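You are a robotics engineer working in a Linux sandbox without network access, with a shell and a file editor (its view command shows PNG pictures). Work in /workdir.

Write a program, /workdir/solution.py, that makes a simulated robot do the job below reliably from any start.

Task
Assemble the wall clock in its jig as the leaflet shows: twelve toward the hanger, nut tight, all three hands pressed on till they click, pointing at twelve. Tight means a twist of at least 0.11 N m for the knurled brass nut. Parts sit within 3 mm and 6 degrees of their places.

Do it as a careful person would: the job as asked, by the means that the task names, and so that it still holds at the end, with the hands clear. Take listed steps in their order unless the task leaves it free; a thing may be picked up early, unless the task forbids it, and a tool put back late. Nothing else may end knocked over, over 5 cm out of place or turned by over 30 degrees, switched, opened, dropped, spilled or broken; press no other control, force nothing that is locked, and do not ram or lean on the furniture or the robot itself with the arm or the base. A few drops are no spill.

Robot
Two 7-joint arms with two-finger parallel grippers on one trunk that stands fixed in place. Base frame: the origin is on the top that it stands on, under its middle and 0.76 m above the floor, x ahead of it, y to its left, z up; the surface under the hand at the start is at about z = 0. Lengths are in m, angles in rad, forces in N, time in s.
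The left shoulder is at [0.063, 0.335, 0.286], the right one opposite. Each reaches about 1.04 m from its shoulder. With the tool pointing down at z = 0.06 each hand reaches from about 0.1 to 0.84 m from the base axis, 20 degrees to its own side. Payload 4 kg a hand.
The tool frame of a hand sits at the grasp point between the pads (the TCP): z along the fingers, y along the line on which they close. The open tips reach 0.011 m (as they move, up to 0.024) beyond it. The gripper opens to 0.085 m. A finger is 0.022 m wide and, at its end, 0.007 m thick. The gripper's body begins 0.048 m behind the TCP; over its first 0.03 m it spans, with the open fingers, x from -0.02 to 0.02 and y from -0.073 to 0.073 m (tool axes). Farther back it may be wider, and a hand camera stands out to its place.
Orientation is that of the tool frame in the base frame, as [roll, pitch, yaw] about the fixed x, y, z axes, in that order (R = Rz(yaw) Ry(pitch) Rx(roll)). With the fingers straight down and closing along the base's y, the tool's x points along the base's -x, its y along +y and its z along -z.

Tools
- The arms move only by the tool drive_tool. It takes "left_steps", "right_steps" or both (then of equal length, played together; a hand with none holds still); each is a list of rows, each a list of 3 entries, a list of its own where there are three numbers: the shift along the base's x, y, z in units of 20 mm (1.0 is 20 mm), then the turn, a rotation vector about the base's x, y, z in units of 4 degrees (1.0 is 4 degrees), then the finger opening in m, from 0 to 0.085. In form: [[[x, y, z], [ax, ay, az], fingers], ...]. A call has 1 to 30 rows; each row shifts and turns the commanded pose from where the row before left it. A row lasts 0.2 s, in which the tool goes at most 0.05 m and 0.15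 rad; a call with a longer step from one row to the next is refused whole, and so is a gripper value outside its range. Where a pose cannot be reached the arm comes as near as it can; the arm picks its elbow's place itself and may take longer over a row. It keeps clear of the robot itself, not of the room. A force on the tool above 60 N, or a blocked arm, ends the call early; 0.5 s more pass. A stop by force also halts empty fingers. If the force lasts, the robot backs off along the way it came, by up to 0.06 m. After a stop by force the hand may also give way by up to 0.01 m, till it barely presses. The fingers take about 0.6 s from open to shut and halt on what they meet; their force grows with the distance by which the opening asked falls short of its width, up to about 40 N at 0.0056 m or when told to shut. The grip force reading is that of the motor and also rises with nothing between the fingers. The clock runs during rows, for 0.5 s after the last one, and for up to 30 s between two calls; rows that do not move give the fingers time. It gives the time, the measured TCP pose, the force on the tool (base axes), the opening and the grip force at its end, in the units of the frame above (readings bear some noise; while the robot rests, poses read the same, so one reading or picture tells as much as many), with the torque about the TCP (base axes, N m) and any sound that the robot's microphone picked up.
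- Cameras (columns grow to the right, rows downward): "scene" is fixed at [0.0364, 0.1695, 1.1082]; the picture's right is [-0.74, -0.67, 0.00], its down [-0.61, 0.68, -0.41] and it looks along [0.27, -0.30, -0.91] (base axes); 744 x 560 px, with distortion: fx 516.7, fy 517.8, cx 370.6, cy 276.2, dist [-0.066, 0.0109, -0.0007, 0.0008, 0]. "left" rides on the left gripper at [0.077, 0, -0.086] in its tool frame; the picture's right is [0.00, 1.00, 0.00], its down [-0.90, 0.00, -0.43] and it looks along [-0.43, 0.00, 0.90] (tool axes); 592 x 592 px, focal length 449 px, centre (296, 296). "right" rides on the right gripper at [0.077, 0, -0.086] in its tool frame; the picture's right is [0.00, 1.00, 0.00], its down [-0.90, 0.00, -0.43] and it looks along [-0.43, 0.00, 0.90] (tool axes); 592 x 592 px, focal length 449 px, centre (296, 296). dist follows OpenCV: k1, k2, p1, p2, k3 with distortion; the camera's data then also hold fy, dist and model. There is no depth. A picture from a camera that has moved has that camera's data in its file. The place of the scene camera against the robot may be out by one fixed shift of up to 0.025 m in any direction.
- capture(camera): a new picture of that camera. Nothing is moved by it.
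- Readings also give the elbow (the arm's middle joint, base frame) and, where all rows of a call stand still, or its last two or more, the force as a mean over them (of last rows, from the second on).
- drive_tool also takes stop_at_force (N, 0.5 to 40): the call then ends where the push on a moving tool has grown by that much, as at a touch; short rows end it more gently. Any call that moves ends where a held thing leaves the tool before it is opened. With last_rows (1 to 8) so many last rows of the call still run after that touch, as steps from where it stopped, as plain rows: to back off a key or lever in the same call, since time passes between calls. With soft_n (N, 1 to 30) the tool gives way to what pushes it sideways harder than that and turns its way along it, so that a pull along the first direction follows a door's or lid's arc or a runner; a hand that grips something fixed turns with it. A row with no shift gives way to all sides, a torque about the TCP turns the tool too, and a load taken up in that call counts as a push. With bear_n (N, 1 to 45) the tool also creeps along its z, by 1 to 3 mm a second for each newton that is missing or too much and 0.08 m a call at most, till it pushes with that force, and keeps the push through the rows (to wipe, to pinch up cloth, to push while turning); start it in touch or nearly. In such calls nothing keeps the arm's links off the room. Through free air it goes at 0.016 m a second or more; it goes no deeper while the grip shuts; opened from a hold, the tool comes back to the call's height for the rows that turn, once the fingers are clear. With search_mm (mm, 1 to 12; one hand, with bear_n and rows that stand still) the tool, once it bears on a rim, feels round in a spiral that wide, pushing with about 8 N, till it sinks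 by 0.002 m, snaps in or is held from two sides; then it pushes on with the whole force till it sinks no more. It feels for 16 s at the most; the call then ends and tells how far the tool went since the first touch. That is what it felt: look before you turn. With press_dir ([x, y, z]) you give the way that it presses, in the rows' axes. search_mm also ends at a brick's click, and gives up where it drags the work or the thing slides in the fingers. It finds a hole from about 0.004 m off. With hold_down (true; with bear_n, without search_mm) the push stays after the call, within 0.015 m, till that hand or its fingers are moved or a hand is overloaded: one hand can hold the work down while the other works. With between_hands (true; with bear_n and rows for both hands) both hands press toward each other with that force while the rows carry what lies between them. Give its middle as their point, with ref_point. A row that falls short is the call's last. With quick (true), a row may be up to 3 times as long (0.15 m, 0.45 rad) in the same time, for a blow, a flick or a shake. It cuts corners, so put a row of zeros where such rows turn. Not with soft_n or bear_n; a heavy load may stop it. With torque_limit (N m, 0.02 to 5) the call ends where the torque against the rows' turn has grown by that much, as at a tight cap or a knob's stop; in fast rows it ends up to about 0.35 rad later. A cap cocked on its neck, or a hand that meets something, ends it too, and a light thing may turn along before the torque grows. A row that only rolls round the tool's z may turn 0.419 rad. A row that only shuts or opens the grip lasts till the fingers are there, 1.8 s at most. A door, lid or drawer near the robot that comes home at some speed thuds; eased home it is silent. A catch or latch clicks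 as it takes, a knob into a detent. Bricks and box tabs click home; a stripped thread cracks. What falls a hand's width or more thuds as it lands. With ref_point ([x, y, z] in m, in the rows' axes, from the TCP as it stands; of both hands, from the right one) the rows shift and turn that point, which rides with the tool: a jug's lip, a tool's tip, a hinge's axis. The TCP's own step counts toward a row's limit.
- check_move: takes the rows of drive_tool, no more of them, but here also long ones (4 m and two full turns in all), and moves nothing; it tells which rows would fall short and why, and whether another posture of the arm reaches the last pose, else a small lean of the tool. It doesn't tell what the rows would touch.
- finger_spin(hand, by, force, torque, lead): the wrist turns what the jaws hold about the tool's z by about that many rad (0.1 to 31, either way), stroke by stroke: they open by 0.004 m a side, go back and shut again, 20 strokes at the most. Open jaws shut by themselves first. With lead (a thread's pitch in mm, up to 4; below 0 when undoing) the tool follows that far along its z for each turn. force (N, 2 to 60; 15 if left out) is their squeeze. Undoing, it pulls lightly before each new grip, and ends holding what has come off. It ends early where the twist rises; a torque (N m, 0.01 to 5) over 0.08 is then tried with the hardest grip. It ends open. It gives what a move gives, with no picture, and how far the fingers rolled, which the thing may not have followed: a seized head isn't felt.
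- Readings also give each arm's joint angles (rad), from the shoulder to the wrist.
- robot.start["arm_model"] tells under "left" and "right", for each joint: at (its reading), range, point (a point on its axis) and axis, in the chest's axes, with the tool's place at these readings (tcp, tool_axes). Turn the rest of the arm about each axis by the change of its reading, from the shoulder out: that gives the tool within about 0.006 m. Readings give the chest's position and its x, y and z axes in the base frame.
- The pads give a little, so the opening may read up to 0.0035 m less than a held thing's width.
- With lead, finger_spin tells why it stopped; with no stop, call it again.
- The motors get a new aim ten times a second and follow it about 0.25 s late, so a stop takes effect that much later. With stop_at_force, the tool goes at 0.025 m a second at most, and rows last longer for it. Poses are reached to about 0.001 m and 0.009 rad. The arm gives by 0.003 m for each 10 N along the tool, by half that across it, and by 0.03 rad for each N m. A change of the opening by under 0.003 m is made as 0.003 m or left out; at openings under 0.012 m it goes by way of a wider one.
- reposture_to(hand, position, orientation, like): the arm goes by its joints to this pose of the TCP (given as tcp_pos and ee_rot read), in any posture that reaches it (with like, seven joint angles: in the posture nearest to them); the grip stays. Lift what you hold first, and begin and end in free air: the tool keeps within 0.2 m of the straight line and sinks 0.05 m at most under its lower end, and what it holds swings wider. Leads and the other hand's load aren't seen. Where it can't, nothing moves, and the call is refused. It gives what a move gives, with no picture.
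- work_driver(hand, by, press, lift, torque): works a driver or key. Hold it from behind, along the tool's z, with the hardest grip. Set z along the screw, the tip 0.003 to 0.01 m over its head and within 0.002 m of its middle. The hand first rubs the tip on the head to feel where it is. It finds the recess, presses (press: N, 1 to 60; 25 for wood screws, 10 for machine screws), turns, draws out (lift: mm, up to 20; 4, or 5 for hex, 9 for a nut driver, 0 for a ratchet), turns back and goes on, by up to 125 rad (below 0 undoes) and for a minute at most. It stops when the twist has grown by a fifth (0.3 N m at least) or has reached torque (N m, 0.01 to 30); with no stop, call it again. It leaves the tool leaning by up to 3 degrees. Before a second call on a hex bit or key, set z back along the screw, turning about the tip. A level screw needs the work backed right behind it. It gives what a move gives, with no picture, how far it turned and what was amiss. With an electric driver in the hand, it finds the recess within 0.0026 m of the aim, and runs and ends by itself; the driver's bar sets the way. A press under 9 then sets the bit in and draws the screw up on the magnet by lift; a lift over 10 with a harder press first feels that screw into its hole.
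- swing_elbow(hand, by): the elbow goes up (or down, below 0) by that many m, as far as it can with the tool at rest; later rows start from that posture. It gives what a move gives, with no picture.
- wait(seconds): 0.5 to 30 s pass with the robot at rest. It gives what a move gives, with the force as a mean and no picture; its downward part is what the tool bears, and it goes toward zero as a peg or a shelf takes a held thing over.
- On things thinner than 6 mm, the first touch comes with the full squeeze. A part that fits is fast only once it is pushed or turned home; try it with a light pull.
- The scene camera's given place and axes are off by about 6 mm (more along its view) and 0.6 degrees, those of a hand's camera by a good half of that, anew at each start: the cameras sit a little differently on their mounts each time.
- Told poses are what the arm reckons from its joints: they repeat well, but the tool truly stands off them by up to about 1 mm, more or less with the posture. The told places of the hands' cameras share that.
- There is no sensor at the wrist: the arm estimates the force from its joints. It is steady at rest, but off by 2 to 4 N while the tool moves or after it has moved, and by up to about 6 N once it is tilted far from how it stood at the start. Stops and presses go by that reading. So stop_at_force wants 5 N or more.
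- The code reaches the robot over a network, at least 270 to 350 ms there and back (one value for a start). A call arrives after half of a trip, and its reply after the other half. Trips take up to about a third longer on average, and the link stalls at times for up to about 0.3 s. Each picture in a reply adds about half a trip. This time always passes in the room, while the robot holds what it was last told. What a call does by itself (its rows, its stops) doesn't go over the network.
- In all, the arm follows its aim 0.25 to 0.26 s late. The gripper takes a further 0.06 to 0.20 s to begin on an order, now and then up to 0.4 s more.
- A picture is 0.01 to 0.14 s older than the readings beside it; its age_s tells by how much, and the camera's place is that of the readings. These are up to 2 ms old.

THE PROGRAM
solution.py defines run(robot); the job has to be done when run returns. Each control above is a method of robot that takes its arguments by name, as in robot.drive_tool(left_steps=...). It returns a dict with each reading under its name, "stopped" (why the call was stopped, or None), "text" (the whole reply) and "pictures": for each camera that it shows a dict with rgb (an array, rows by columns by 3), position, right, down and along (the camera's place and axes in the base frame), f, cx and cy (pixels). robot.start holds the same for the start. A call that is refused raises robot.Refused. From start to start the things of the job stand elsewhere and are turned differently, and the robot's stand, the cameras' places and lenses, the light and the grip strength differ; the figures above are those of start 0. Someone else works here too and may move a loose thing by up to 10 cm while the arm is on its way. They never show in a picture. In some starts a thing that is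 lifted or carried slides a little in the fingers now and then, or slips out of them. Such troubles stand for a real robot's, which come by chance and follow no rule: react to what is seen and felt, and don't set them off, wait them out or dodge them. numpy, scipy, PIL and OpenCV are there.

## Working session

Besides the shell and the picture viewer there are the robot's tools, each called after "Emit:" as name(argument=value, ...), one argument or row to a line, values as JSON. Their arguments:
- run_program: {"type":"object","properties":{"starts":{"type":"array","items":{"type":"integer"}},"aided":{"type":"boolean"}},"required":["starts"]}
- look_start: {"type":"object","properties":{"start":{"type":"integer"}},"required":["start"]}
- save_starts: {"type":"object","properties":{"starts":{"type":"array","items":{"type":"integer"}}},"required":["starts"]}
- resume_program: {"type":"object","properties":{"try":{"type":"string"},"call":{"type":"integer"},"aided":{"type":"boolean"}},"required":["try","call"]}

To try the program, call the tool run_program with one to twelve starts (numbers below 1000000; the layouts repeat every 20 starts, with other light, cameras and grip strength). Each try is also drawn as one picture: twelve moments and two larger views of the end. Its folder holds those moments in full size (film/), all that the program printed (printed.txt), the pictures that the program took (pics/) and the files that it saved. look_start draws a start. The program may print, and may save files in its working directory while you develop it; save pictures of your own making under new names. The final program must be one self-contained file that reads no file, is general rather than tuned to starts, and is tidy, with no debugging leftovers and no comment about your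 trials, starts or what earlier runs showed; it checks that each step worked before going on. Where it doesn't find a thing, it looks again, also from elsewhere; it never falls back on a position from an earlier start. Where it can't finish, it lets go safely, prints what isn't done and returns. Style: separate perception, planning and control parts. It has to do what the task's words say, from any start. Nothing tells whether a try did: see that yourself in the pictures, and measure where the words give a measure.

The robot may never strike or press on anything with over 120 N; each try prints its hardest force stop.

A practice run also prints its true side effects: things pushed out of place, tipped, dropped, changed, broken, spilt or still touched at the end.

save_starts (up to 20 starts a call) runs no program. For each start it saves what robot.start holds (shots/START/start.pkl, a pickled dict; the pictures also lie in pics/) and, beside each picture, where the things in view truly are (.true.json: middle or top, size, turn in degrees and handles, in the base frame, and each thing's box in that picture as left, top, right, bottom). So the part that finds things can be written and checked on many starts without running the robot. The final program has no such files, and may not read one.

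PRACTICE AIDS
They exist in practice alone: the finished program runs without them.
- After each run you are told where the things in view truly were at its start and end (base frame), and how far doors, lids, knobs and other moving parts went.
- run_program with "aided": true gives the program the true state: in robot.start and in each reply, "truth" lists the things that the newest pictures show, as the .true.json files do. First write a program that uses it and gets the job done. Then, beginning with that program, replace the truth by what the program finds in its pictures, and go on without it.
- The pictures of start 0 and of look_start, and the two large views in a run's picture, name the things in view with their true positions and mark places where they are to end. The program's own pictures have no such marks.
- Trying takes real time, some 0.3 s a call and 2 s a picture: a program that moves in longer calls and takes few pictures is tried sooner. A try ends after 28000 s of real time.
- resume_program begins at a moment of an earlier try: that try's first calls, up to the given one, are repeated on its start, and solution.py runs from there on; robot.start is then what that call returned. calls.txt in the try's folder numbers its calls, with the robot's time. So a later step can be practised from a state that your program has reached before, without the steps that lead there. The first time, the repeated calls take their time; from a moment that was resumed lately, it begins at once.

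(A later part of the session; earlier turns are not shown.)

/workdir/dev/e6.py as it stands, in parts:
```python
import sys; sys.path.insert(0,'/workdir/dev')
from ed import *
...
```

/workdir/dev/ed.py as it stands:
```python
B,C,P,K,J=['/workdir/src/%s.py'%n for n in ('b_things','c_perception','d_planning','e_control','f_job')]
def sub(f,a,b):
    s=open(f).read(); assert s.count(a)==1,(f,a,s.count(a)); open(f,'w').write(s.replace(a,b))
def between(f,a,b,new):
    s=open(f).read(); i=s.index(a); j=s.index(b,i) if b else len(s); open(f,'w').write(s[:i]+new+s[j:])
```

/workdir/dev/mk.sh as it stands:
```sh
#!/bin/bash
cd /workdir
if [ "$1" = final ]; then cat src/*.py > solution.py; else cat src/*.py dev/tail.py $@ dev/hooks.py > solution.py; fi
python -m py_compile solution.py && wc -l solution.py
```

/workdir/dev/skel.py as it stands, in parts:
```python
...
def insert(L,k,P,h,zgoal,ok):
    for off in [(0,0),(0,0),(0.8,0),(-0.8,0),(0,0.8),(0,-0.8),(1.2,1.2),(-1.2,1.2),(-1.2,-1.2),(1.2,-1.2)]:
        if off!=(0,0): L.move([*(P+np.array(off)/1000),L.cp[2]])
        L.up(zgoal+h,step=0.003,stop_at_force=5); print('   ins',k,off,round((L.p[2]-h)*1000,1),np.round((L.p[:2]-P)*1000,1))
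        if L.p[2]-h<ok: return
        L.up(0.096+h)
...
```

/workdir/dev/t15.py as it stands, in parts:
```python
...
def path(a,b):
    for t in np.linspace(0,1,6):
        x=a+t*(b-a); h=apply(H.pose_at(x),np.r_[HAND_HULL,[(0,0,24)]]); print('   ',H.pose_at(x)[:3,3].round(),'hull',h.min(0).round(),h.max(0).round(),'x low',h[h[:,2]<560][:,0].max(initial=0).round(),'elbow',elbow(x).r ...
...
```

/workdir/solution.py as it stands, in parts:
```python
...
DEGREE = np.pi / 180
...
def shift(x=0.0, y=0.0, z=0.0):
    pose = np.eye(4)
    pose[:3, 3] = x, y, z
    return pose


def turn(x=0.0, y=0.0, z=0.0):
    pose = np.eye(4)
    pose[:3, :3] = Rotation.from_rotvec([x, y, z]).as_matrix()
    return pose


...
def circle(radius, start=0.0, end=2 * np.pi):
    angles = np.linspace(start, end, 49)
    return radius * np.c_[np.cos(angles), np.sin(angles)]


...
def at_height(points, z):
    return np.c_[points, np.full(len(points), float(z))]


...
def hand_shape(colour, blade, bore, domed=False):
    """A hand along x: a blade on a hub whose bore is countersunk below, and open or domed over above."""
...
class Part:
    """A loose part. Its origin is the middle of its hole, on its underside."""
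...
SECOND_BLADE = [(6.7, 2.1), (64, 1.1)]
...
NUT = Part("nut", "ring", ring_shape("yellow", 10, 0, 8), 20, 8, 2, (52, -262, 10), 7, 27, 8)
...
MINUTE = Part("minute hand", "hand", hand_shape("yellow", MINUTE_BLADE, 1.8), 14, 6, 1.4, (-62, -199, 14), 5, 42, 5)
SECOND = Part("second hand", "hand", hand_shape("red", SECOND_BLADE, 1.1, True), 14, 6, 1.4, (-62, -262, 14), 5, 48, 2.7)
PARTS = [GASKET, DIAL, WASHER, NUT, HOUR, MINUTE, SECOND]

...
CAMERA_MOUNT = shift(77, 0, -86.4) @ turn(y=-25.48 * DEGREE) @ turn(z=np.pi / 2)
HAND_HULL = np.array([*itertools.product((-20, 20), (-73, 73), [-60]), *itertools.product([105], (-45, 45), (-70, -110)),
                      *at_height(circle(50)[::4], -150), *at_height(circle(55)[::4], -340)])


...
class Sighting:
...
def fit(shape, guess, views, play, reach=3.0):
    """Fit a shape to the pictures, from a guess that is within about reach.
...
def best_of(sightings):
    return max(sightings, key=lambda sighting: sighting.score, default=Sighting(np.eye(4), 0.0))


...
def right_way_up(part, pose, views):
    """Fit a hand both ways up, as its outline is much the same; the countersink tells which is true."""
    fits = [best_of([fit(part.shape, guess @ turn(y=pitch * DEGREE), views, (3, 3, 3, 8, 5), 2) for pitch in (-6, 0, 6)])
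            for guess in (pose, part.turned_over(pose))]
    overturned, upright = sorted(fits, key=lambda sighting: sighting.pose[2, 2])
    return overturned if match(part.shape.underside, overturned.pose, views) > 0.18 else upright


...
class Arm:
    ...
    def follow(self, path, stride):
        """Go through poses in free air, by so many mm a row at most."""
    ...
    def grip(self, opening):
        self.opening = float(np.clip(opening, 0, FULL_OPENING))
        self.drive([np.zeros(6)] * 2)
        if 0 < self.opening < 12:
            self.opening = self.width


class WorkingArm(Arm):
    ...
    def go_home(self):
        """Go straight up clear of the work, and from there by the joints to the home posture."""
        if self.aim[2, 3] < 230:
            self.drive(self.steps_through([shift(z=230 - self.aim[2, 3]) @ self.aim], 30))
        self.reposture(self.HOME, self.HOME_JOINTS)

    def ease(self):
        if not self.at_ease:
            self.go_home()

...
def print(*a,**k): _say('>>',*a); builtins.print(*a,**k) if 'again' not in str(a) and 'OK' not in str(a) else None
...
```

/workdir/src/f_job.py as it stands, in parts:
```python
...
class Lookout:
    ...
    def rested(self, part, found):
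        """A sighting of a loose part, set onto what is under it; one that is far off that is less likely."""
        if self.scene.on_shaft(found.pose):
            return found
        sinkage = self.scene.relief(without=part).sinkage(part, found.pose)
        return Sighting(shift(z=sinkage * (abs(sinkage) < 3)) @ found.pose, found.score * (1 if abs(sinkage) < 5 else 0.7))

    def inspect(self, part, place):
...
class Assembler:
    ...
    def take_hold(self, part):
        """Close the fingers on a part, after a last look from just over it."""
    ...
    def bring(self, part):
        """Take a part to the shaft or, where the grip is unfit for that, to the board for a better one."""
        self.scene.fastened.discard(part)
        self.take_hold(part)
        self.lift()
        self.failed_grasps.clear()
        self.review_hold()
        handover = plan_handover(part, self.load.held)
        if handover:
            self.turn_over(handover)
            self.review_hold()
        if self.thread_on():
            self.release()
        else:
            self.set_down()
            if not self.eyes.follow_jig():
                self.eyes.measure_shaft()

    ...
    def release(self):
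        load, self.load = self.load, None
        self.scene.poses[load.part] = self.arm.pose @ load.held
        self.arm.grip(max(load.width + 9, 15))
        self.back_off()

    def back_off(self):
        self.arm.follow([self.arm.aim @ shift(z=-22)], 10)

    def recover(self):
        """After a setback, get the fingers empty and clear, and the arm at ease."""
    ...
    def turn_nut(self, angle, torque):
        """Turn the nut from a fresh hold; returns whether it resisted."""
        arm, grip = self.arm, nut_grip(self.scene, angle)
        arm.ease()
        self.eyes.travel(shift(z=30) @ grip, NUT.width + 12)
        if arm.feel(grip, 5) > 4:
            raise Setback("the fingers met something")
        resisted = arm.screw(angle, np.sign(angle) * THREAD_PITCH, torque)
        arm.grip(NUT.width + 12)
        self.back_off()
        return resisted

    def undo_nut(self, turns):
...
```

```bash
cd /workdir; cat > dev/e7.py <<'E'
import sys; sys.path.insert(0,'/workdir/dev')
from ed import *
sub(J,'''        self.take_hold(part)
        try:
            self.arm.follow(turning_path''','''        self.take_hold(part)
        self.failed_grasps.clear()
        try:
            self.arm.follow(turning_path''')
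sub(J,'''        arm.grip(NUT.width + 12)
        self.back_off()
        return resisted''','''        arm.grip(NUT.width + 12)
        self.back_off()
        arm.ease()
        return resisted''')
sub(J,'''        try:
            self.back_off()
        except Setback:
            arm.go_home()
''','''        try:
            self.back_off()
            arm.ease()
        except Setback:
            arm.go_home()
''')
sub(J,'''        return Sighting(shift(z=sinkage * (abs(sinkage) < 3)) @ found.pose, found.score * (1 if abs(sinkage) < 5 else 0.7))
''','''        pose = shift(z=sinkage) @ found.pose if abs(sinkage) < 3 else found.pose
        return Sighting(pose, found.score if abs(sinkage) < 5 else 0.7 * found.score)
''')
sub(C,'''    fits = [best_of([fit(part.shape, guess @ turn(y=pitch * DEGREE), views, (3, 3, 3, 8, 5), 2) for pitch in (-6, 0, 6)])
''','''    pitches = [turn(y=pitch * DEGREE) for pitch in (-6, 0, 6)]
    fits = [best_of([fit(part.shape, guess @ pitch, views, (3, 3, 3, 8, 5), 2) for pitch in pitches])
''')
sub(B,'''SECOND = Part("second hand", "hand", hand_shape("red", SECOND_BLADE, 1.1, True), 14, 6, 1.4, (-62, -262, 14), 5, 48, 2.7)
''','''SECOND = Part("second hand", "hand", hand_shape("red", SECOND_BLADE, 1.1, domed=True),
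              14, 6, 1.4, (-62, -262, 14), 5, 48, 2.7)
''')
sub(B,'''HAND_HULL = np.array([*itertools.product((-20, 20), (-73, 73), [-60]), *itertools.product([105], (-45, 45), (-70, -110)),
                      *at_height(circle(50)[::4], -150), *at_height(circle(55)[::4], -340)])
''','''HAND_HULL = np.array([*itertools.product((-20, 20), (-73, 73), [-60]),      # the gripper's body
                      *itertools.product([105], (-45, 45), (-70, -110)),    # the camera
                      *at_height(circle(50)[::4], -150), *at_height(circle(55)[::4], -340)])
''')
E
python dev/e7.py; awk 'length>120{print FILENAME": "FNR": "length}' src/*.py; dev/mk.sh final; python -m pyflakes solution.py 2>&1 | head; python - <<'E'
import re,ast
s=open('/workdir/solution.py').read(); t=ast.parse(s)
names=set()
for n in ast.walk(t):
    if isinstance(n,(ast.FunctionDef,ast.ClassDef)): names.add(n.name)
for n in t.body:
    if isinstance(n,ast.Assign): names|={x.id for x in n.targets if isinstance(x,ast.Name)}
print([n for n in names if len(re.findall(r'\b'+n+r'\b',s))<2])
E
sed -n '/^class Assembler/,/# ---- Handling/p' src/f_job.py; sed -n '/# ---- Work on the shaft/,$p' src/f_job.py
```

```text
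1942 solution.py
python3.13: No module named pyflakes
[]
class Assembler:
    """Carries out the leaflet's steps."""

    def __init__(self, robot):
        self.arm = WorkingArm(robot)
        self.helper = HelpingArm(robot)
        self.eyes = Lookout(self.arm)
        self.load = None
        self.failed_grasps = []
        self.done = []

    @property
    def scene(self):
        return self.eyes.scene

    def assemble(self):
        self.helper.stow()
        self.arm.go_home()
        self.eyes.survey()
        for part in PARTS:
            self.fit_part(part)
            self.done.append(part)

    def fit_part(self, part):
        """Look where the part is and take the next step from there, till it is seen to be fitted."""
        upset = False
        for _ in range(30):
            try:
                if upset:
                    self.recover()
                    self.eyes.follow_jig()
                upset = False
                self.arm.ease()
                self.eyes.find(part)
                self.listen(part)
                step = self.next_step(part)
                if step is None:
                    return
                step(part)
            except Setback as setback:
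                print(f"{part.name}: {setback}; trying again")
                upset = True
        raise Trouble(f"the {part.name} could not be fitted")

    def listen(self, part):
        """A hand is fast from when it clicks till it pops loose; returns whether the part is fast."""
        sounds, self.arm.sounds = self.arm.sounds, []
        if sounds and part.kind == "hand":
            (self.scene.fastened.discard if sounds[-1] == "pop" else self.scene.fastened.add)(part)
        return part in self.scene.fastened

    def next_step(self, part):
        """What is to be done next with a part, or None. What is fast is never lifted, as the clock would come too."""
        scene, fastened = self.scene, part in self.scene.fastened
        needs_fastening = part is NUT or part.kind == "hand"
        if not scene.mounted(part) or not fastened and scene.rise(part) > (part.slack if needs_fastening else 2.5):
            return self.bring
        seated = scene.rise(part) < 1.5
        if part is NUT and not seated:
            return self.tighten_nut
        if abs(scene.twist(DIAL if part is NUT else part)) > (3.5 if fastened else 2.5) * DEGREE:
            return self.straighten_dial if part is NUT else self.straighten
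        if needs_fastening and not (fastened and seated):
            return self.tighten_nut if part is NUT else self.press_hand
        return None

    # ---- Handling
    # ---- Work on the shaft

    def straighten(self, part):
        """Turn the dial or a hand on the shaft till it points at twelve."""
        angle = -self.scene.twist(part)
        if abs(angle) > 20 * DEGREE and part not in self.scene.fastened and self.scene.stack_height() < part.seat + 9:
            return self.bring(part)
        self.take_hold(part)
        self.failed_grasps.clear()
        try:
            self.arm.follow(turning_path(self.scene, self.arm.aim, np.clip(angle, -20 * DEGREE, 20 * DEGREE)), 3)
        finally:
            self.release()

    def straighten_dial(self, nut):
        """Ease the nut and turn the dial under it."""
        self.undo_nut(0.25)
        self.eyes.find(DIAL)
        self.straighten(DIAL)

    def turn_nut(self, angle, torque):
        """Turn the nut from a fresh hold; returns whether it resisted."""
        arm, grip = self.arm, nut_grip(self.scene, angle)
        arm.ease()
        self.eyes.travel(shift(z=30) @ grip, NUT.width + 12)
        if arm.feel(grip, 5) > 4:
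            raise Setback("the fingers met something")
        resisted = arm.screw(angle, np.sign(angle) * THREAD_PITCH, torque)
        arm.grip(NUT.width + 12)
        self.back_off()
        arm.ease()
        return resisted

    def undo_nut(self, turns):
        if all(self.turn_nut(-2 * np.pi * turns, factor * NUT_TORQUE) for factor in (2, 3, 5)):
            raise Trouble("the nut could not be eased")
        self.scene.fastened.discard(NUT)

    def tighten_nut(self, nut):
        """Run the nut down near its seat or, once it is there, screw till it resists three times in a row.

        One that jammed on the way is undone first, and one that doesn't bite is put on anew.
        """
        rise = self.scene.rise(nut)
        if nut in self.scene.fastened:
            self.undo_nut(2)
        seated, stops = rise < 1.5, 0
        to_go = 2 * np.pi * (max(rise, 0) + 1.2 if seated else rise - 0.6) / THREAD_PITCH
        while stops < 3 and (stops or to_go > 0):
            angle = SHORT_TURN if stops else np.clip(to_go - SHORT_TURN * seated, SHORT_TURN, 4 * np.pi)
            resisted = self.turn_nut(angle, NUT_TORQUE if angle < 1 else SNUG_TORQUE)
            stops, to_go = (stops + 1, to_go) if resisted else (0, to_go - angle)
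        self.scene.poses[nut] = self.scene.seat(nut)
        if stops == 3:
            self.scene.fastened.add(nut)
            return
        self.eyes.find(nut)
        if self.scene.rise(nut) > 4.5:
            self.undo_nut(2)
            self.bring(nut)

    def press_hand(self, part):
        """Press on the hub with the fingertips, either side of the shaft, till the hand clicks.

        One that doesn't is put on anew.
        """
        arm, scene = self.arm, self.scene
        top = part.shape.skin[:, 2].max() + (2 if part is SECOND else 0)
        home = tool_pose(apply(scene.seat(part), (0, 0, top + finger_reach(8))), heading(scene.movement))
        self.eyes.travel(shift(z=SHAFT_TOP + 12 - part.seat) @ home, 20)
        arm.grip(0 if part is SECOND else 8)
        arm.feel(home, 5)
        for force in (24, 34):
            arm.feel(shift(z=-force * 0.6) @ home, force, 1.0)
            if self.listen(part):
                break
        arm.grip(13)
        self.back_off()
        if not self.listen(part):
            self.eyes.find(part)
            self.bring(part)

    def withdraw(self):
        """Leave the hand empty, open and well above the work."""
        if self.scene is not None:
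            if self.done != PARTS:
                self.recover()
            self.eyes.travel(tool_pose(apply(self.scene.board, (0, 0, 220)), 0), FULL_OPENING)


def run(robot):
    assembler = Assembler(robot)
    try:
        assembler.assemble()
    except (Trouble, Setback, robot.Refused) as trouble:
        print("Stopped:", trouble)
    try:
        assembler.withdraw()
    except (Setback, robot.Refused) as trouble:
        print("Could not withdraw the hand:", trouble)
    missing = [part.name for part in PARTS if part not in assembler.done]
    print("Not fitted: " + ", ".join(missing) if missing else "The clock is assembled.")
```

```bash
cd /workdir; dev/mk.sh; cat > dev/ev.sh <<'E'
#!/bin/bash
# events of a batch
cd /workdir
for d in runs/$1_start*; do echo "== ${d#*start} $(tail -1 $d/dbg.txt | cut -c1-40): $(grep -h ">> [a-zS]\|set down\|follow_jig True\| drag \|pop\|crack\|thud\|home right" $d/dbg.txt | sed 's/ c[0-9]* p[0-9]*//; s/stopped in row [0-9]* (left hand): //; s/; the commanded.*//; s/; trying again//' | cut -c1-70 | tr '\n' ';')"; done
E
chmod +x dev/ev.sh; dev/ev.sh 039 | head -3
```

```text
1999 solution.py
== 509 [765 c288 p74] end cpu 61: 
== 800 [715 c270 p71] end cpu 63: 
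== 801 [796 c289 p78] end cpu 93: [675] >> second hand: it is no longer where it was;
```

Emit:
run_program(
  starts=[811,812,813,814,815,816,817,818,819,820,821,822],
  aided=true,
)

```text
start 811: the program ran to its end; ended at 1317 s after 554 calls; force stops 0; side effects: none; picture: runs/040_start811/film.png
truly, at the start (base frame, m): rubber gasket middle [0.357, -0.005, 0.054], turned -90.0 degrees; berry clock dial middle [0.305, 0.33, 0.057], turned -55.0 degrees; steel washer middle [0.357, -0.07, 0.053], turned -90.0 degrees; knurled brass nut middle [0.357, -0.132, 0.054], turned -90.0 degrees; hour hand middle [0.261, -0.005, 0.057], turned -90.0 degrees; minute hand middle [0.271, -0.069, 0.057], turned -90.0 degrees; second hand middle [0.272, -0.132, 0.058], turned -90.0 degrees; leaflet middle [0.63, -0.115, 0.373], turned -90.0 degrees; drying box door middle [0.501, -0.076, 0.127], turned to 0.0 degrees (shut 0.0, open 110.0); drying box knob middle [0.494, -0.254, 0.08], turned to -35.0 degrees (shut -35.0, open 35.0); drying box plug middle [0.42, -0.448, 0.16], turned -180.0 degrees; clock movement middle [0.318, 0.13, 0.066], turned -90.0 degrees; clock work board middle [0.305, 0.13, 0.03], turned -90.0 degrees; drying box cord middle [0.472, -0.39, 0.031]
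truly, at the end (base frame, m): berry clock dial middle [0.305, 0.129, 0.067], turned -89.0 degrees; steel washer middle [0.304, 0.13, 0.066], turned -117.0 degrees; knurled brass nut middle [0.305, 0.13, 0.071], turned -111.0 degrees; hour hand middle [0.322, 0.13, 0.079], turned -89.0 degrees; minute hand middle [0.333, 0.13, 0.085], turned -89.0 degrees; second hand middle [0.333, 0.13, 0.092], turned -91.0 degrees; clock work board middle [0.305, 0.13, 0.03], turned -90.0 degrees; drying box door middle [0.501, -0.076, 0.127], turned to 0.0 degrees (shut 0.0, open 110.0); leaflet middle [0.63, -0.115, 0.373], turned -90.0 degrees
truly, parts that move: drying box door turns from 0 (shut) to 110 (open) degrees: 0 at the start, 0 to 0 on the way, 0 at the end; drying box knob turns from -35 (shut) to 35 (open) degrees: -35 at the start, -35 to -35 on the way, -35 at the end; press screw turns from 0 (shut) to 1620 (open) degrees: 0 at the start, 0 to 0 on the way, 0 at the end; press ram slides from 0 (shut) to 36 (open) mm: 0 at the start, 0 to 0 on the way, 0 at the end; press plate slides from 0 (shut) to 14 (open) mm: -0 at the start, -0 to -0 on the way, -0 at the end
The clock is assembled.

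start 812: the program ran to its end; ended at 746 s after 274 calls; force stops 0; side effects: none; picture: runs/040_start812/film.png
truly, at the start (base frame, m): rubber gasket middle [0.307, -0.055, 0.054], turned -90.0 degrees; berry clock dial middle [0.255, 0.28, 0.057], turned -55.0 degrees; steel washer middle [0.307, -0.12, 0.053], turned -90.0 degrees; knurled brass nut middle [0.307, -0.182, 0.054], turned -90.0 degrees; hour hand middle [0.21, -0.055, 0.057], turned -90.0 degrees; minute hand middle [0.221, -0.119, 0.057], turned -90.0 degrees; second hand middle [0.221, -0.182, 0.058], turned -90.0 degrees; leaflet middle [0.591, -0.167, 0.373], turned -89.0 degrees; drying box door middle [0.451, -0.126, 0.127], turned to 0.0 degrees (shut 0.0, open 110.0); drying box knob middle [0.444, -0.304, 0.08], turned to -35.0 degrees (shut -35.0, open 35.0); drying box plug middle [0.37, -0.498, 0.16], turned 180.0 degrees; press screw middle [0.67, 0.269, 0.203], turned to 0.0 degrees (shut 0.0, open 1620.0); drying box cord middle [0.421, -0.44, 0.031]; clock movement middle [0.268, 0.08, 0.066], turned -90.0 degrees; press ram middle [0.67, 0.25, 0.101], slid to 0.0 (shut 0.0, open 0.036); clock work board middle [0.255, 0.08, 0.03], turned -90.0 degrees
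truly, at the end (base frame, m): berry clock dial middle [0.256, 0.079, 0.067], turned -92.0 degrees; steel washer middle [0.255, 0.079, 0.066], turned -94.0 degrees; knurled brass nut middle [0.255, 0.08, 0.071], turned -110.0 degrees; hour hand middle [0.273, 0.08, 0.079], turned -89.0 degrees; minute hand middle [0.283, 0.078, 0.085], turned -92.0 degrees; second hand middle [0.284, 0.079, 0.092], turned -91.0 degrees; clock work board middle [0.255, 0.08, 0.03], turned -90.0 degrees; leaflet middle [0.591, -0.167, 0.373], turned -89.0 degrees; drying box door middle [0.451, -0.126, 0.127], turned to 0.0 degrees (shut 0.0, open 110.0)
truly, parts that move: drying box door turns from 0 (shut) to 110 (open) degrees: 0 at the start, 0 to 0 on the way, 0 at the end; drying box knob turns from -35 (shut) to 35 (open) degrees: -35 at the start, -35 to -35 on the way, -35 at the end; press screw turns from 0 (shut) to 1620 (open) degrees: 0 at the start, 0 to 0 on the way, 0 at the end; press ram slides from 0 (shut) to 36 (open) mm: 0 at the start, 0 to 0 on the way, 0 at the end; press plate slides from 0 (shut) to 14 (open) mm: -0 at the start, -0 to -0 on the way, -0 at the end; kitchen scale tare button slides from 0 (shut) to 2 (open) mm: -0 at the start, -0 to -0 on the way, -0 at the end
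The clock is assembled.

start 813: the program ran to its end; ended at 723 s after 270 calls; force stops 0; side effects: none; picture: runs/040_start813/film.png
truly, at the start (base frame, m): rubber gasket middle [0.357, -0.105, 0.054], turned -90.0 degrees; berry clock dial middle [0.305, 0.23, 0.057], turned -55.0 degrees; steel washer middle [0.357, -0.17, 0.053], turned -90.0 degrees; knurled brass nut middle [0.357, -0.232, 0.054], turned -90.0 degrees; hour hand middle [0.26, -0.105, 0.057], turned -90.0 degrees; minute hand middle [0.271, -0.169, 0.057], turned -90.0 degrees; second hand middle [0.271, -0.232, 0.058], turned -90.0 degrees; drying box plug middle [0.42, -0.548, 0.16], turned 180.0 degrees; leaflet middle [0.63, -0.215, 0.373], turned -90.0 degrees; drying box door middle [0.501, -0.176, 0.127], turned to 0.0 degrees (shut 0.0, open 110.0); press screw middle [0.72, 0.219, 0.203], turned to 0.0 degrees (shut 0.0, open 1620.0); drying box knob middle [0.494, -0.354, 0.08], turned to -35.0 degrees (shut -35.0, open 35.0); press ram middle [0.72, 0.2, 0.101], slid to 0.0 (shut 0.0, open 0.036); drying box cord middle [0.471, -0.49, 0.031]; clock movement middle [0.318, 0.03, 0.066], turned -90.0 degrees; press plate middle [0.72, 0.2, 0.069], slid to -0.0 (shut 0.0, open 0.014)
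truly, at the end (base frame, m): berry clock dial middle [0.305, 0.03, 0.067], turned -89.0 degrees; steel washer middle [0.305, 0.03, 0.066], turned -94.0 degrees; knurled brass nut middle [0.305, 0.03, 0.071], turned -110.0 degrees; hour hand middle [0.322, 0.029, 0.079], turned -92.0 degrees; minute hand middle [0.333, 0.03, 0.085], turned -90.0 degrees; second hand middle [0.333, 0.031, 0.092], turned -87.0 degrees; clock work board middle [0.305, 0.03, 0.03], turned -90.0 degrees; leaflet middle [0.63, -0.215, 0.373], turned -90.0 degrees; drying box door middle [0.501, -0.176, 0.127], turned to 0.0 degrees (shut 0.0, open 110.0)
truly, parts that move: drying box door turns from 0 (shut) to 110 (open) degrees: 0 at the start, 0 to 0 on the way, 0 at the end; press screw turns from 0 (shut) to 1620 (open) degrees: 0 at the start, 0 to 0 on the way, 0 at the end; drying box knob turns from -35 (shut) to 35 (open) degrees: -35 at the start, -35 to -35 on the way, -35 at the end; press ram slides from 0 (shut) to 36 (open) mm: 0 at the start, 0 to 0 on the way, 0 at the end; press plate slides from 0 (shut) to 14 (open) mm: -0 at the start, -0 to -0 on the way, -0 at the end; kitchen scale tare button slides from 0 (shut) to 2 (open) mm: -0 at the start, -0 to -0 on the way, -0 at the end
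The clock is assembled.

start 814: the program ran to its end; ended at 742 s after 283 calls; force stops 0; side effects: none; picture: runs/040_start814/film.png
truly, at the start (base frame, m): rubber gasket middle [0.307, -0.005, 0.054], turned -90.0 degrees; berry clock dial middle [0.255, 0.33, 0.057], turned -55.0 degrees; steel washer middle [0.307, -0.07, 0.053], turned -90.0 degrees; knurled brass nut middle [0.307, -0.132, 0.054], turned -90.0 degrees; hour hand middle [0.21, -0.005, 0.057], turned -90.0 degrees; minute hand middle [0.221, -0.069, 0.057], turned -90.0 degrees; second hand middle [0.221, -0.132, 0.058], turned -90.0 degrees; leaflet middle [0.573, -0.113, 0.373], turned -90.0 degrees; drying box door middle [0.451, -0.076, 0.127], turned to 0.0 degrees (shut 0.0, open 110.0); drying box knob middle [0.444, -0.254, 0.08], turned to -35.0 degrees (shut -35.0, open 35.0); drying box plug middle [0.37, -0.448, 0.16], turned 180.0 degrees; press screw middle [0.67, 0.319, 0.203], turned to 0.0 degrees (shut 0.0, open 1620.0); clock movement middle [0.268, 0.13, 0.066], turned -90.0 degrees; drying box cord middle [0.421, -0.39, 0.031]; press ram middle [0.67, 0.3, 0.101], slid to 0.0 (shut 0.0, open 0.036); clock work board middle [0.255, 0.13, 0.03], turned -90.0 degrees
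truly, at the end (base frame, m): berry clock dial middle [0.255, 0.13, 0.067], turned -93.0 degrees; steel washer middle [0.255, 0.131, 0.066], turned -95.0 degrees; knurled brass nut middle [0.255, 0.13, 0.071], turned -93.0 degrees; hour hand middle [0.273, 0.13, 0.079], turned -91.0 degrees; minute hand middle [0.283, 0.13, 0.085], turned -91.0 degrees; second hand middle [0.284, 0.13, 0.092], turned -92.0 degrees; clock work board middle [0.255, 0.13, 0.03], turned -90.0 degrees; drying box door middle [0.451, -0.076, 0.127], turned to 0.0 degrees (shut 0.0, open 110.0); leaflet middle [0.573, -0.113, 0.373], turned -90.0 degrees
truly, parts that move: drying box door turns from 0 (shut) to 110 (open) degrees: 0 at the start, 0 to 0 on the way, 0 at the end; drying box knob turns from -35 (shut) to 35 (open) degrees: -35 at the start, -35 to -35 on the way, -35 at the end; press screw turns from 0 (shut) to 1620 (open) degrees: 0 at the start, 0 to 0 on the way, 0 at the end; press ram slides from 0 (shut) to 36 (open) mm: 0 at the start, 0 to 0 on the way, 0 at the end; press plate slides from 0 (shut) to 14 (open) mm: -0 at the start, -0 to -0 on the way, -0 at the end; kitchen scale tare button slides from 0 (shut) to 2 (open) mm: -0 at the start, -0 to -0 on the way, -0 at the end
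The clock is assembled.

start 815: the program ran to its end; ended at 703 s after 258 calls; force stops 0; side effects: none; picture: runs/040_start815/film.png
truly, at the start (base frame, m): rubber gasket middle [0.357, -0.005, 0.054], turned -90.0 degrees; berry clock dial middle [0.305, 0.33, 0.057], turned -55.0 degrees; steel washer middle [0.357, -0.07, 0.053], turned -90.0 degrees; knurled brass nut middle [0.357, -0.132, 0.054], turned -90.0 degrees; hour hand middle [0.26, -0.005, 0.057], turned -90.0 degrees; minute hand middle [0.271, -0.069, 0.057], turned -90.0 degrees; second hand middle [0.271, -0.132, 0.058], turned -90.0 degrees; leaflet middle [0.63, -0.115, 0.373], turned -90.0 degrees; drying box door middle [0.501, -0.076, 0.127], turned to 0.0 degrees (shut 0.0, open 110.0); drying box knob middle [0.494, -0.254, 0.08], turned to -35.0 degrees (shut -35.0, open 35.0); drying box plug middle [0.42, -0.448, 0.16], turned 180.0 degrees; clock movement middle [0.318, 0.13, 0.066], turned -90.0 degrees; clock work board middle [0.305, 0.13, 0.03], turned -90.0 degrees; press screw middle [0.72, 0.319, 0.203], turned to 0.0 degrees (shut 0.0, open 1620.0); drying box cord middle [0.471, -0.39, 0.031]; press ram middle [0.72, 0.3, 0.101], slid to 0.0 (shut 0.0, open 0.036)
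truly, at the end (base frame, m): berry clock dial middle [0.305, 0.13, 0.067], turned -88.0 degrees; steel washer middle [0.305, 0.13, 0.066], turned -92.0 degrees; knurled brass nut middle [0.305, 0.129, 0.071], turned -119.0 degrees; hour hand middle [0.322, 0.13, 0.079], turned -90.0 degrees; minute hand middle [0.333, 0.129, 0.085], turned -90.0 degrees; second hand middle [0.333, 0.13, 0.092], turned -88.0 degrees; clock work board middle [0.305, 0.13, 0.03], turned -90.0 degrees; drying box door middle [0.501, -0.076, 0.127], turned to 0.0 degrees (shut 0.0, open 110.0); leaflet middle [0.63, -0.115, 0.373], turned -90.0 degrees
truly, parts that move: drying box door turns from 0 (shut) to 110 (open) degrees: 0 at the start, 0 to 0 on the way, 0 at the end; drying box knob turns from -35 (shut) to 35 (open) degrees: -35 at the start, -35 to -35 on the way, -35 at the end; press screw turns from 0 (shut) to 1620 (open) degrees: 0 at the start, 0 to 0 on the way, 0 at the end; press ram slides from 0 (shut) to 36 (open) mm: 0 at the start, 0 to 0 on the way, 0 at the end; press plate slides from 0 (shut) to 14 (open) mm: -0 at the start, -0 to -0 on the way, -0 at the end; kitchen scale tare button slides from 0 (shut) to 2 (open) mm: -0 at the start, -0 to -0 on the way, -0 at the end
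The clock is assembled.

start 816: the program ran to its end; ended at 743 s after 277 calls; force stops 0; side effects: none; picture: runs/040_start816/film.png
truly, at the start (base frame, m): rubber gasket middle [0.307, -0.005, 0.054], turned -90.0 degrees; berry clock dial middle [0.255, 0.33, 0.057], turned -55.0 degrees; steel washer middle [0.307, -0.07, 0.053], turned -90.0 degrees; knurled brass nut middle [0.307, -0.132, 0.054], turned -90.0 degrees; hour hand middle [0.21, -0.005, 0.057], turned -90.0 degrees; minute hand middle [0.221, -0.069, 0.057], turned -90.0 degrees; second hand middle [0.221, -0.132, 0.058], turned -90.0 degrees; leaflet middle [0.58, -0.115, 0.373], turned -90.0 degrees; drying box door middle [0.451, -0.076, 0.127], turned to 0.0 degrees (shut 0.0, open 110.0); drying box knob middle [0.444, -0.254, 0.08], turned to -35.0 degrees (shut -35.0, open 35.0); drying box plug middle [0.37, -0.448, 0.16], turned 180.0 degrees; press screw middle [0.67, 0.319, 0.203], turned to 0.0 degrees (shut 0.0, open 1620.0); clock movement middle [0.268, 0.13, 0.066], turned -90.0 degrees; drying box cord middle [0.421, -0.39, 0.031]; clock work board middle [0.255, 0.13, 0.03], turned -90.0 degrees; press ram middle [0.67, 0.3, 0.101], slid to 0.0 (shut 0.0, open 0.036)
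truly, at the end (base frame, m): berry clock dial middle [0.255, 0.13, 0.067], turned -89.0 degrees; steel washer middle [0.256, 0.129, 0.066], turned -93.0 degrees; knurled brass nut middle [0.255, 0.129, 0.071], turned -109.0 degrees; hour hand middle [0.273, 0.13, 0.079], turned -89.0 degrees; minute hand middle [0.283, 0.13, 0.085], turned -90.0 degrees; second hand middle [0.284, 0.13, 0.092], turned -89.0 degrees; clock work board middle [0.255, 0.13, 0.03], turned -90.0 degrees; leaflet middle [0.58, -0.115, 0.373], turned -90.0 degrees; drying box door middle [0.451, -0.076, 0.127], turned to 0.0 degrees (shut 0.0, open 110.0)
truly, parts that move: drying box door turns from 0 (shut) to 110 (open) degrees: 0 at the start, 0 to 0 on the way, 0 at the end; drying box knob turns from -35 (shut) to 35 (open) degrees: -35 at the start, -35 to -35 on the way, -35 at the end; press screw turns from 0 (shut) to 1620 (open) degrees: 0 at the start, 0 to 0 on the way, 0 at the end; press ram slides from 0 (shut) to 36 (open) mm: 0 at the start, 0 to 0 on the way, 0 at the end; press plate slides from 0 (shut) to 14 (open) mm: -0 at the start, -0 to -0 on the way, -0 at the end; kitchen scale tare button slides from 0 (shut) to 2 (open) mm: -0 at the start, -0 to -0 on the way, -0 at the end
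The clock is assembled.

start 817: the program ran to its end; ended at 725 s after 263 calls; force stops 0; side effects: none; picture: runs/040_start817/film.png
truly, at the start (base frame, m): rubber gasket middle [0.307, -0.005, 0.054], turned -90.0 degrees; berry clock dial middle [0.255, 0.33, 0.057], turned -55.0 degrees; steel washer middle [0.307, -0.07, 0.053], turned -90.0 degrees; knurled brass nut middle [0.307, -0.132, 0.054], turned -90.0 degrees; hour hand middle [0.21, -0.005, 0.057], turned -90.0 degrees; minute hand middle [0.221, -0.069, 0.057], turned -90.0 degrees; second hand middle [0.221, -0.132, 0.058], turned -90.0 degrees; leaflet middle [0.58, -0.115, 0.373], turned -90.0 degrees; drying box door middle [0.451, -0.076, 0.127], turned to 0.0 degrees (shut 0.0, open 110.0); clock movement middle [0.268, 0.13, 0.066], turned -90.0 degrees; drying box knob middle [0.444, -0.254, 0.08], turned to -35.0 degrees (shut -35.0, open 35.0); clock work board middle [0.255, 0.13, 0.03], turned -90.0 degrees; drying box plug middle [0.37, -0.448, 0.16], turned 180.0 degrees; press screw middle [0.67, 0.319, 0.203], turned to 0.0 degrees (shut 0.0, open 1620.0); drying box cord middle [0.421, -0.39, 0.031]; press ram middle [0.67, 0.3, 0.101], slid to 0.0 (shut 0.0, open 0.036)
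truly, at the end (base frame, m): berry clock dial middle [0.256, 0.13, 0.067], turned -87.0 degrees; steel washer middle [0.256, 0.13, 0.066], turned -90.0 degrees; knurled brass nut middle [0.255, 0.13, 0.071], turned -107.0 degrees; hour hand middle [0.273, 0.131, 0.079], turned -88.0 degrees; minute hand middle [0.283, 0.132, 0.085], turned -87.0 degrees; second hand middle [0.284, 0.13, 0.092], turned -90.0 degrees; clock work board middle [0.255, 0.13, 0.03], turned -90.0 degrees; leaflet middle [0.58, -0.115, 0.373], turned -90.0 degrees; drying box door middle [0.451, -0.076, 0.127], turned to 0.0 degrees (shut 0.0, open 110.0)
truly, parts that move: drying box door turns from 0 (shut) to 110 (open) degrees: 0 at the start, 0 to 0 on the way, 0 at the end; drying box knob turns from -35 (shut) to 35 (open) degrees: -35 at the start, -35 to -35 on the way, -35 at the end; press screw turns from 0 (shut) to 1620 (open) degrees: 0 at the start, 0 to 0 on the way, 0 at the end; press ram slides from 0 (shut) to 36 (open) mm: 0 at the start, 0 to 0 on the way, 0 at the end; press plate slides from 0 (shut) to 14 (open) mm: -0 at the start, -0 to -0 on the way, -0 at the end
The clock is assembled.

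start 818: the program ran to its end; ended at 880 s after 328 calls; force stops 0; side effects: none; picture: runs/040_start818/film.png
truly, at the start (base frame, m): rubber gasket middle [0.307, -0.005, 0.054], turned -90.0 degrees; berry clock dial middle [0.255, 0.33, 0.057], turned -55.0 degrees; steel washer middle [0.307, -0.07, 0.053], turned -90.0 degrees; knurled brass nut middle [0.307, -0.132, 0.054], turned -90.0 degrees; hour hand middle [0.211, -0.005, 0.057], turned -90.0 degrees; minute hand middle [0.221, -0.069, 0.057], turned -90.0 degrees; second hand middle [0.222, -0.132, 0.058], turned -90.0 degrees; leaflet middle [0.58, -0.115, 0.373], turned -90.0 degrees; drying box door middle [0.451, -0.076, 0.127], turned to 0.0 degrees (shut 0.0, open 110.0); drying box knob middle [0.444, -0.254, 0.08], turned to -35.0 degrees (shut -35.0, open 35.0); drying box plug middle [0.37, -0.448, 0.16], turned -180.0 degrees; press screw middle [0.67, 0.32, 0.203], turned to 0.0 degrees (shut 0.0, open 1620.0); clock movement middle [0.268, 0.13, 0.066], turned -90.0 degrees; press ram middle [0.67, 0.3, 0.101], slid to 0.0 (shut 0.0, open 0.036); drying box cord middle [0.422, -0.39, 0.031]; clock work board middle [0.255, 0.13, 0.03], turned -90.0 degrees
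truly, at the end (base frame, m): berry clock dial middle [0.255, 0.131, 0.067], turned -87.0 degrees; steel washer middle [0.255, 0.13, 0.066], turned -90.0 degrees; knurled brass nut middle [0.255, 0.13, 0.071], turned -109.0 degrees; hour hand middle [0.273, 0.132, 0.079], turned -86.0 degrees; minute hand middle [0.283, 0.131, 0.085], turned -89.0 degrees; second hand middle [0.284, 0.13, 0.092], turned -91.0 degrees; clock work board middle [0.255, 0.13, 0.03], turned -90.0 degrees; leaflet middle [0.58, -0.115, 0.373], turned -90.0 degrees; drying box door middle [0.451, -0.076, 0.127], turned to 0.0 degrees (shut 0.0, open 110.0)
truly, parts that move: drying box door turns from 0 (shut) to 110 (open) degrees: 0 at the start, 0 to 0 on the way, 0 at the end; drying box knob turns from -35 (shut) to 35 (open) degrees: -35 at the start, -35 to -35 on the way, -35 at the end; press screw turns from 0 (shut) to 1620 (open) degrees: 0 at the start, 0 to 0 on the way, 0 at the end; press ram slides from 0 (shut) to 36 (open) mm: 0 at the start, 0 to 0 on the way, 0 at the end; press plate slides from 0 (shut) to 14 (open) mm: -0 at the start, -0 to -0 on the way, -0 at the end; kitchen scale tare button slides from 0 (shut) to 2 (open) mm: -0 at the start, -0 to -0 on the way, -0 at the end
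The clock is assembled.

start 819: the program ran to its end; ended at 733 s after 271 calls; force stops 0; side effects: none; picture: runs/040_start819/film.png
truly, at the start (base frame, m): rubber gasket middle [0.307, -0.005, 0.054], turned -90.0 degrees; berry clock dial middle [0.255, 0.33, 0.057], turned -55.0 degrees; steel washer middle [0.307, -0.07, 0.053], turned -90.0 degrees; knurled brass nut middle [0.307, -0.132, 0.054], turned -90.0 degrees; hour hand middle [0.21, -0.005, 0.057], turned -90.0 degrees; minute hand middle [0.221, -0.069, 0.057], turned -90.0 degrees; second hand middle [0.221, -0.132, 0.058], turned -90.0 degrees; leaflet middle [0.587, -0.112, 0.373], turned -92.0 degrees; drying box door middle [0.451, -0.076, 0.127], turned to 0.0 degrees (shut 0.0, open 110.0); drying box knob middle [0.444, -0.254, 0.08], turned to -35.0 degrees (shut -35.0, open 35.0); drying box plug middle [0.37, -0.448, 0.16], turned 180.0 degrees; clock movement middle [0.268, 0.13, 0.066], turned -90.0 degrees; drying box cord middle [0.421, -0.39, 0.031]; clock work board middle [0.255, 0.13, 0.03], turned -90.0 degrees; press screw middle [0.67, 0.319, 0.203], turned to 0.0 degrees (shut 0.0, open 1620.0); press ram middle [0.67, 0.3, 0.101], slid to 0.0 (shut 0.0, open 0.036)
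truly, at the end (base frame, m): berry clock dial middle [0.255, 0.131, 0.067], turned -90.0 degrees; steel washer middle [0.255, 0.131, 0.066], turned -93.0 degrees; knurled brass nut middle [0.256, 0.13, 0.071], turned -108.0 degrees; hour hand middle [0.273, 0.131, 0.079], turned -88.0 degrees; minute hand middle [0.283, 0.129, 0.085], turned -92.0 degrees; second hand middle [0.284, 0.13, 0.092], turned -90.0 degrees; clock work board middle [0.255, 0.13, 0.03], turned -90.0 degrees; drying box door middle [0.451, -0.076, 0.127], turned to 0.0 degrees (shut 0.0, open 110.0); leaflet middle [0.587, -0.112, 0.373], turned -92.0 degrees
truly, parts that move: drying box door turns from 0 (shut) to 110 (open) degrees: 0 at the start, 0 to 0 on the way, 0 at the end; drying box knob turns from -35 (shut) to 35 (open) degrees: -35 at the start, -35 to -35 on the way, -35 at the end; press screw turns from 0 (shut) to 1620 (open) degrees: 0 at the start, 0 to 0 on the way, 0 at the end; press ram slides from 0 (shut) to 36 (open) mm: 0 at the start, 0 to 0 on the way, 0 at the end; kitchen scale tare button slides from 0 (shut) to 2 (open) mm: -0 at the start, -0 to -0 on the way, -0 at the end; press plate slides from 0 (shut) to 14 (open) mm: -0 at the start, -0 to -0 on the way, -0 at the end
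The clock is assembled.

start 820: the program ran to its end; ended at 691 s after 261 calls; force stops 0; side effects: none; picture: runs/040_start820/film.png
truly, at the start (base frame, m): rubber gasket middle [0.357, -0.055, 0.054], turned -90.0 degrees; berry clock dial middle [0.305, 0.28, 0.057], turned -55.0 degrees; steel washer middle [0.357, -0.12, 0.053], turned -90.0 degrees; knurled brass nut middle [0.357, -0.182, 0.054], turned -90.0 degrees; hour hand middle [0.261, -0.055, 0.057], turned -90.0 degrees; minute hand middle [0.271, -0.119, 0.057], turned -90.0 degrees; second hand middle [0.272, -0.182, 0.058], turned -90.0 degrees; leaflet middle [0.63, -0.165, 0.373], turned -90.0 degrees; drying box door middle [0.501, -0.126, 0.127], turned to 0.0 degrees (shut 0.0, open 110.0); drying box plug middle [0.42, -0.498, 0.16], turned -180.0 degrees; press screw middle [0.72, 0.27, 0.203], turned to 0.0 degrees (shut 0.0, open 1620.0); drying box knob middle [0.494, -0.304, 0.08], turned to -35.0 degrees (shut -35.0, open 35.0); clock movement middle [0.318, 0.08, 0.066], turned -90.0 degrees; press plate middle [0.72, 0.25, 0.069], slid to -0.0 (shut 0.0, open 0.014); drying box cord middle [0.472, -0.44, 0.031]; clock work board middle [0.305, 0.08, 0.03], turned -90.0 degrees
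truly, at the end (base frame, m): berry clock dial middle [0.304, 0.081, 0.067], turned -90.0 degrees; steel washer middle [0.304, 0.081, 0.066], turned -93.0 degrees; knurled brass nut middle [0.305, 0.08, 0.071], turned -112.0 degrees; hour hand middle [0.322, 0.08, 0.079], turned -91.0 degrees; minute hand middle [0.333, 0.08, 0.085], turned -91.0 degrees; second hand middle [0.333, 0.081, 0.092], turned -89.0 degrees; clock work board middle [0.305, 0.08, 0.03], turned -90.0 degrees; leaflet middle [0.63, -0.165, 0.373], turned -90.0 degrees; drying box door middle [0.501, -0.126, 0.127], turned to 0.0 degrees (shut 0.0, open 110.0)
truly, parts that move: drying box door turns from 0 (shut) to 110 (open) degrees: 0 at the start, 0 to 0 on the way, 0 at the end; press screw turns from 0 (shut) to 1620 (open) degrees: 0 at the start, 0 to 0 on the way, 0 at the end; drying box knob turns from -35 (shut) to 35 (open) degrees: -35 at the start, -35 to -35 on the way, -35 at the end; press plate slides from 0 (shut) to 14 (open) mm: -0 at the start, -0 to -0 on the way, -0 at the end; kitchen scale tare button slides from 0 (shut) to 2 (open) mm: -0 at the start, -0 to -0 on the way, -0 at the end
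The clock is assembled.

start 821: the program ran to its end; ended at 724 s after 264 calls; force stops 0; side effects: none; picture: runs/040_start821/film.png
truly, at the start (base frame, m): rubber gasket middle [0.357, -0.005, 0.054], turned -90.0 degrees; berry clock dial middle [0.305, 0.33, 0.057], turned -55.0 degrees; steel washer middle [0.357, -0.07, 0.053], turned -90.0 degrees; knurled brass nut middle [0.357, -0.132, 0.054], turned -90.0 degrees; hour hand middle [0.26, -0.005, 0.057], turned -90.0 degrees; minute hand middle [0.271, -0.069, 0.057], turned -90.0 degrees; second hand middle [0.271, -0.132, 0.058], turned -90.0 degrees; leaflet middle [0.63, -0.115, 0.373], turned -90.0 degrees; drying box plug middle [0.42, -0.448, 0.16], turned 180.0 degrees; drying box knob middle [0.494, -0.254, 0.08], turned to -35.0 degrees (shut -35.0, open 35.0); drying box door middle [0.501, -0.076, 0.127], turned to 0.0 degrees (shut 0.0, open 110.0); clock movement middle [0.318, 0.13, 0.066], turned -90.0 degrees; drying box cord middle [0.471, -0.39, 0.031]; clock work board middle [0.305, 0.13, 0.03], turned -90.0 degrees; press screw middle [0.72, 0.319, 0.203], turned to 0.0 degrees (shut 0.0, open 1620.0); press ram middle [0.72, 0.3, 0.101], slid to 0.0 (shut 0.0, open 0.036)
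truly, at the end (base frame, m): berry clock dial middle [0.306, 0.13, 0.067], turned -88.0 degrees; steel washer middle [0.305, 0.131, 0.066], turned -91.0 degrees; knurled brass nut middle [0.305, 0.13, 0.071], turned -109.0 degrees; hour hand middle [0.323, 0.131, 0.079], turned -88.0 degrees; minute hand middle [0.333, 0.13, 0.085], turned -90.0 degrees; second hand middle [0.334, 0.131, 0.092], turned -89.0 degrees; clock work board middle [0.305, 0.13, 0.03], turned -90.0 degrees; drying box door middle [0.501, -0.076, 0.127], turned to 0.0 degrees (shut 0.0, open 110.0); leaflet middle [0.63, -0.115, 0.373], turned -90.0 degrees
truly, parts that move: drying box knob turns from -35 (shut) to 35 (open) degrees: -35 at the start, -35 to -35 on the way, -35 at the end; drying box door turns from 0 (shut) to 110 (open) degrees: 0 at the start, 0 to 0 on the way, 0 at the end; press screw turns from 0 (shut) to 1620 (open) degrees: 0 at the start, 0 to 0 on the way, 0 at the end; press ram slides from 0 (shut) to 36 (open) mm: 0 at the start, 0 to 0 on the way, 0 at the end; press plate slides from 0 (shut) to 14 (open) mm: -0 at the start, -0 to -0 on the way, -0 at the end
The clock is assembled.

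start 822: the program ran to its end; ended at 725 s after 265 calls; force stops 0; side effects: none; picture: runs/040_start822/film.png
truly, at the start (base frame, m): rubber gasket middle [0.307, -0.005, 0.054], turned -90.0 degrees; berry clock dial middle [0.255, 0.33, 0.057], turned -55.0 degrees; steel washer middle [0.307, -0.07, 0.053], turned -90.0 degrees; knurled brass nut middle [0.307, -0.132, 0.054], turned -90.0 degrees; hour hand middle [0.21, -0.005, 0.057], turned -90.0 degrees; minute hand middle [0.221, -0.069, 0.057], turned -90.0 degrees; second hand middle [0.221, -0.132, 0.058], turned -90.0 degrees; leaflet middle [0.58, -0.115, 0.373], turned -90.0 degrees; drying box door middle [0.451, -0.076, 0.127], turned to 0.0 degrees (shut 0.0, open 110.0); drying box knob middle [0.444, -0.254, 0.08], turned to -35.0 degrees (shut -35.0, open 35.0); press screw middle [0.67, 0.319, 0.203], turned to 0.0 degrees (shut 0.0, open 1620.0); clock movement middle [0.268, 0.13, 0.066], turned -90.0 degrees; drying box plug middle [0.37, -0.448, 0.16], turned 180.0 degrees; clock work board middle [0.255, 0.13, 0.03], turned -90.0 degrees; press ram middle [0.67, 0.3, 0.101], slid to 0.0 (shut 0.0, open 0.036); press plate middle [0.67, 0.3, 0.069], slid to -0.0 (shut 0.0, open 0.014)
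truly, at the end (base frame, m): berry clock dial middle [0.256, 0.129, 0.067], turned -88.0 degrees; steel washer middle [0.256, 0.129, 0.066], turned -91.0 degrees; knurled brass nut middle [0.255, 0.13, 0.071], turned -109.0 degrees; hour hand middle [0.273, 0.13, 0.079], turned -88.0 degrees; minute hand middle [0.283, 0.129, 0.085], turned -91.0 degrees; second hand middle [0.284, 0.131, 0.092], turned -88.0 degrees; clock work board middle [0.255, 0.13, 0.03], turned -90.0 degrees; leaflet middle [0.58, -0.115, 0.373], turned -90.0 degrees; drying box door middle [0.451, -0.076, 0.127], turned to 0.0 degrees (shut 0.0, open 110.0)
truly, parts that move: drying box door turns from 0 (shut) to 110 (open) degrees: 0 at the start, 0 to 0 on the way, 0 at the end; drying box knob turns from -35 (shut) to 35 (open) degrees: -35 at the start, -35 to -35 on the way, -35 at the end; press screw turns from 0 (shut) to 1620 (open) degrees: 0 at the start, 0 to 0 on the way, 0 at the end; press ram slides from 0 (shut) to 36 (open) mm: 0 at the start, 0 to 0 on the way, 0 at the end; press plate slides from 0 (shut) to 14 (open) mm: -0 at the start, -0 to -0 on the way, -0 at the end; kitchen scale tare button slides from 0 (shut) to 2 (open) mm: -0 at the start, -0 to -0 on the way, -0 at the end
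The clock is assembled.
```

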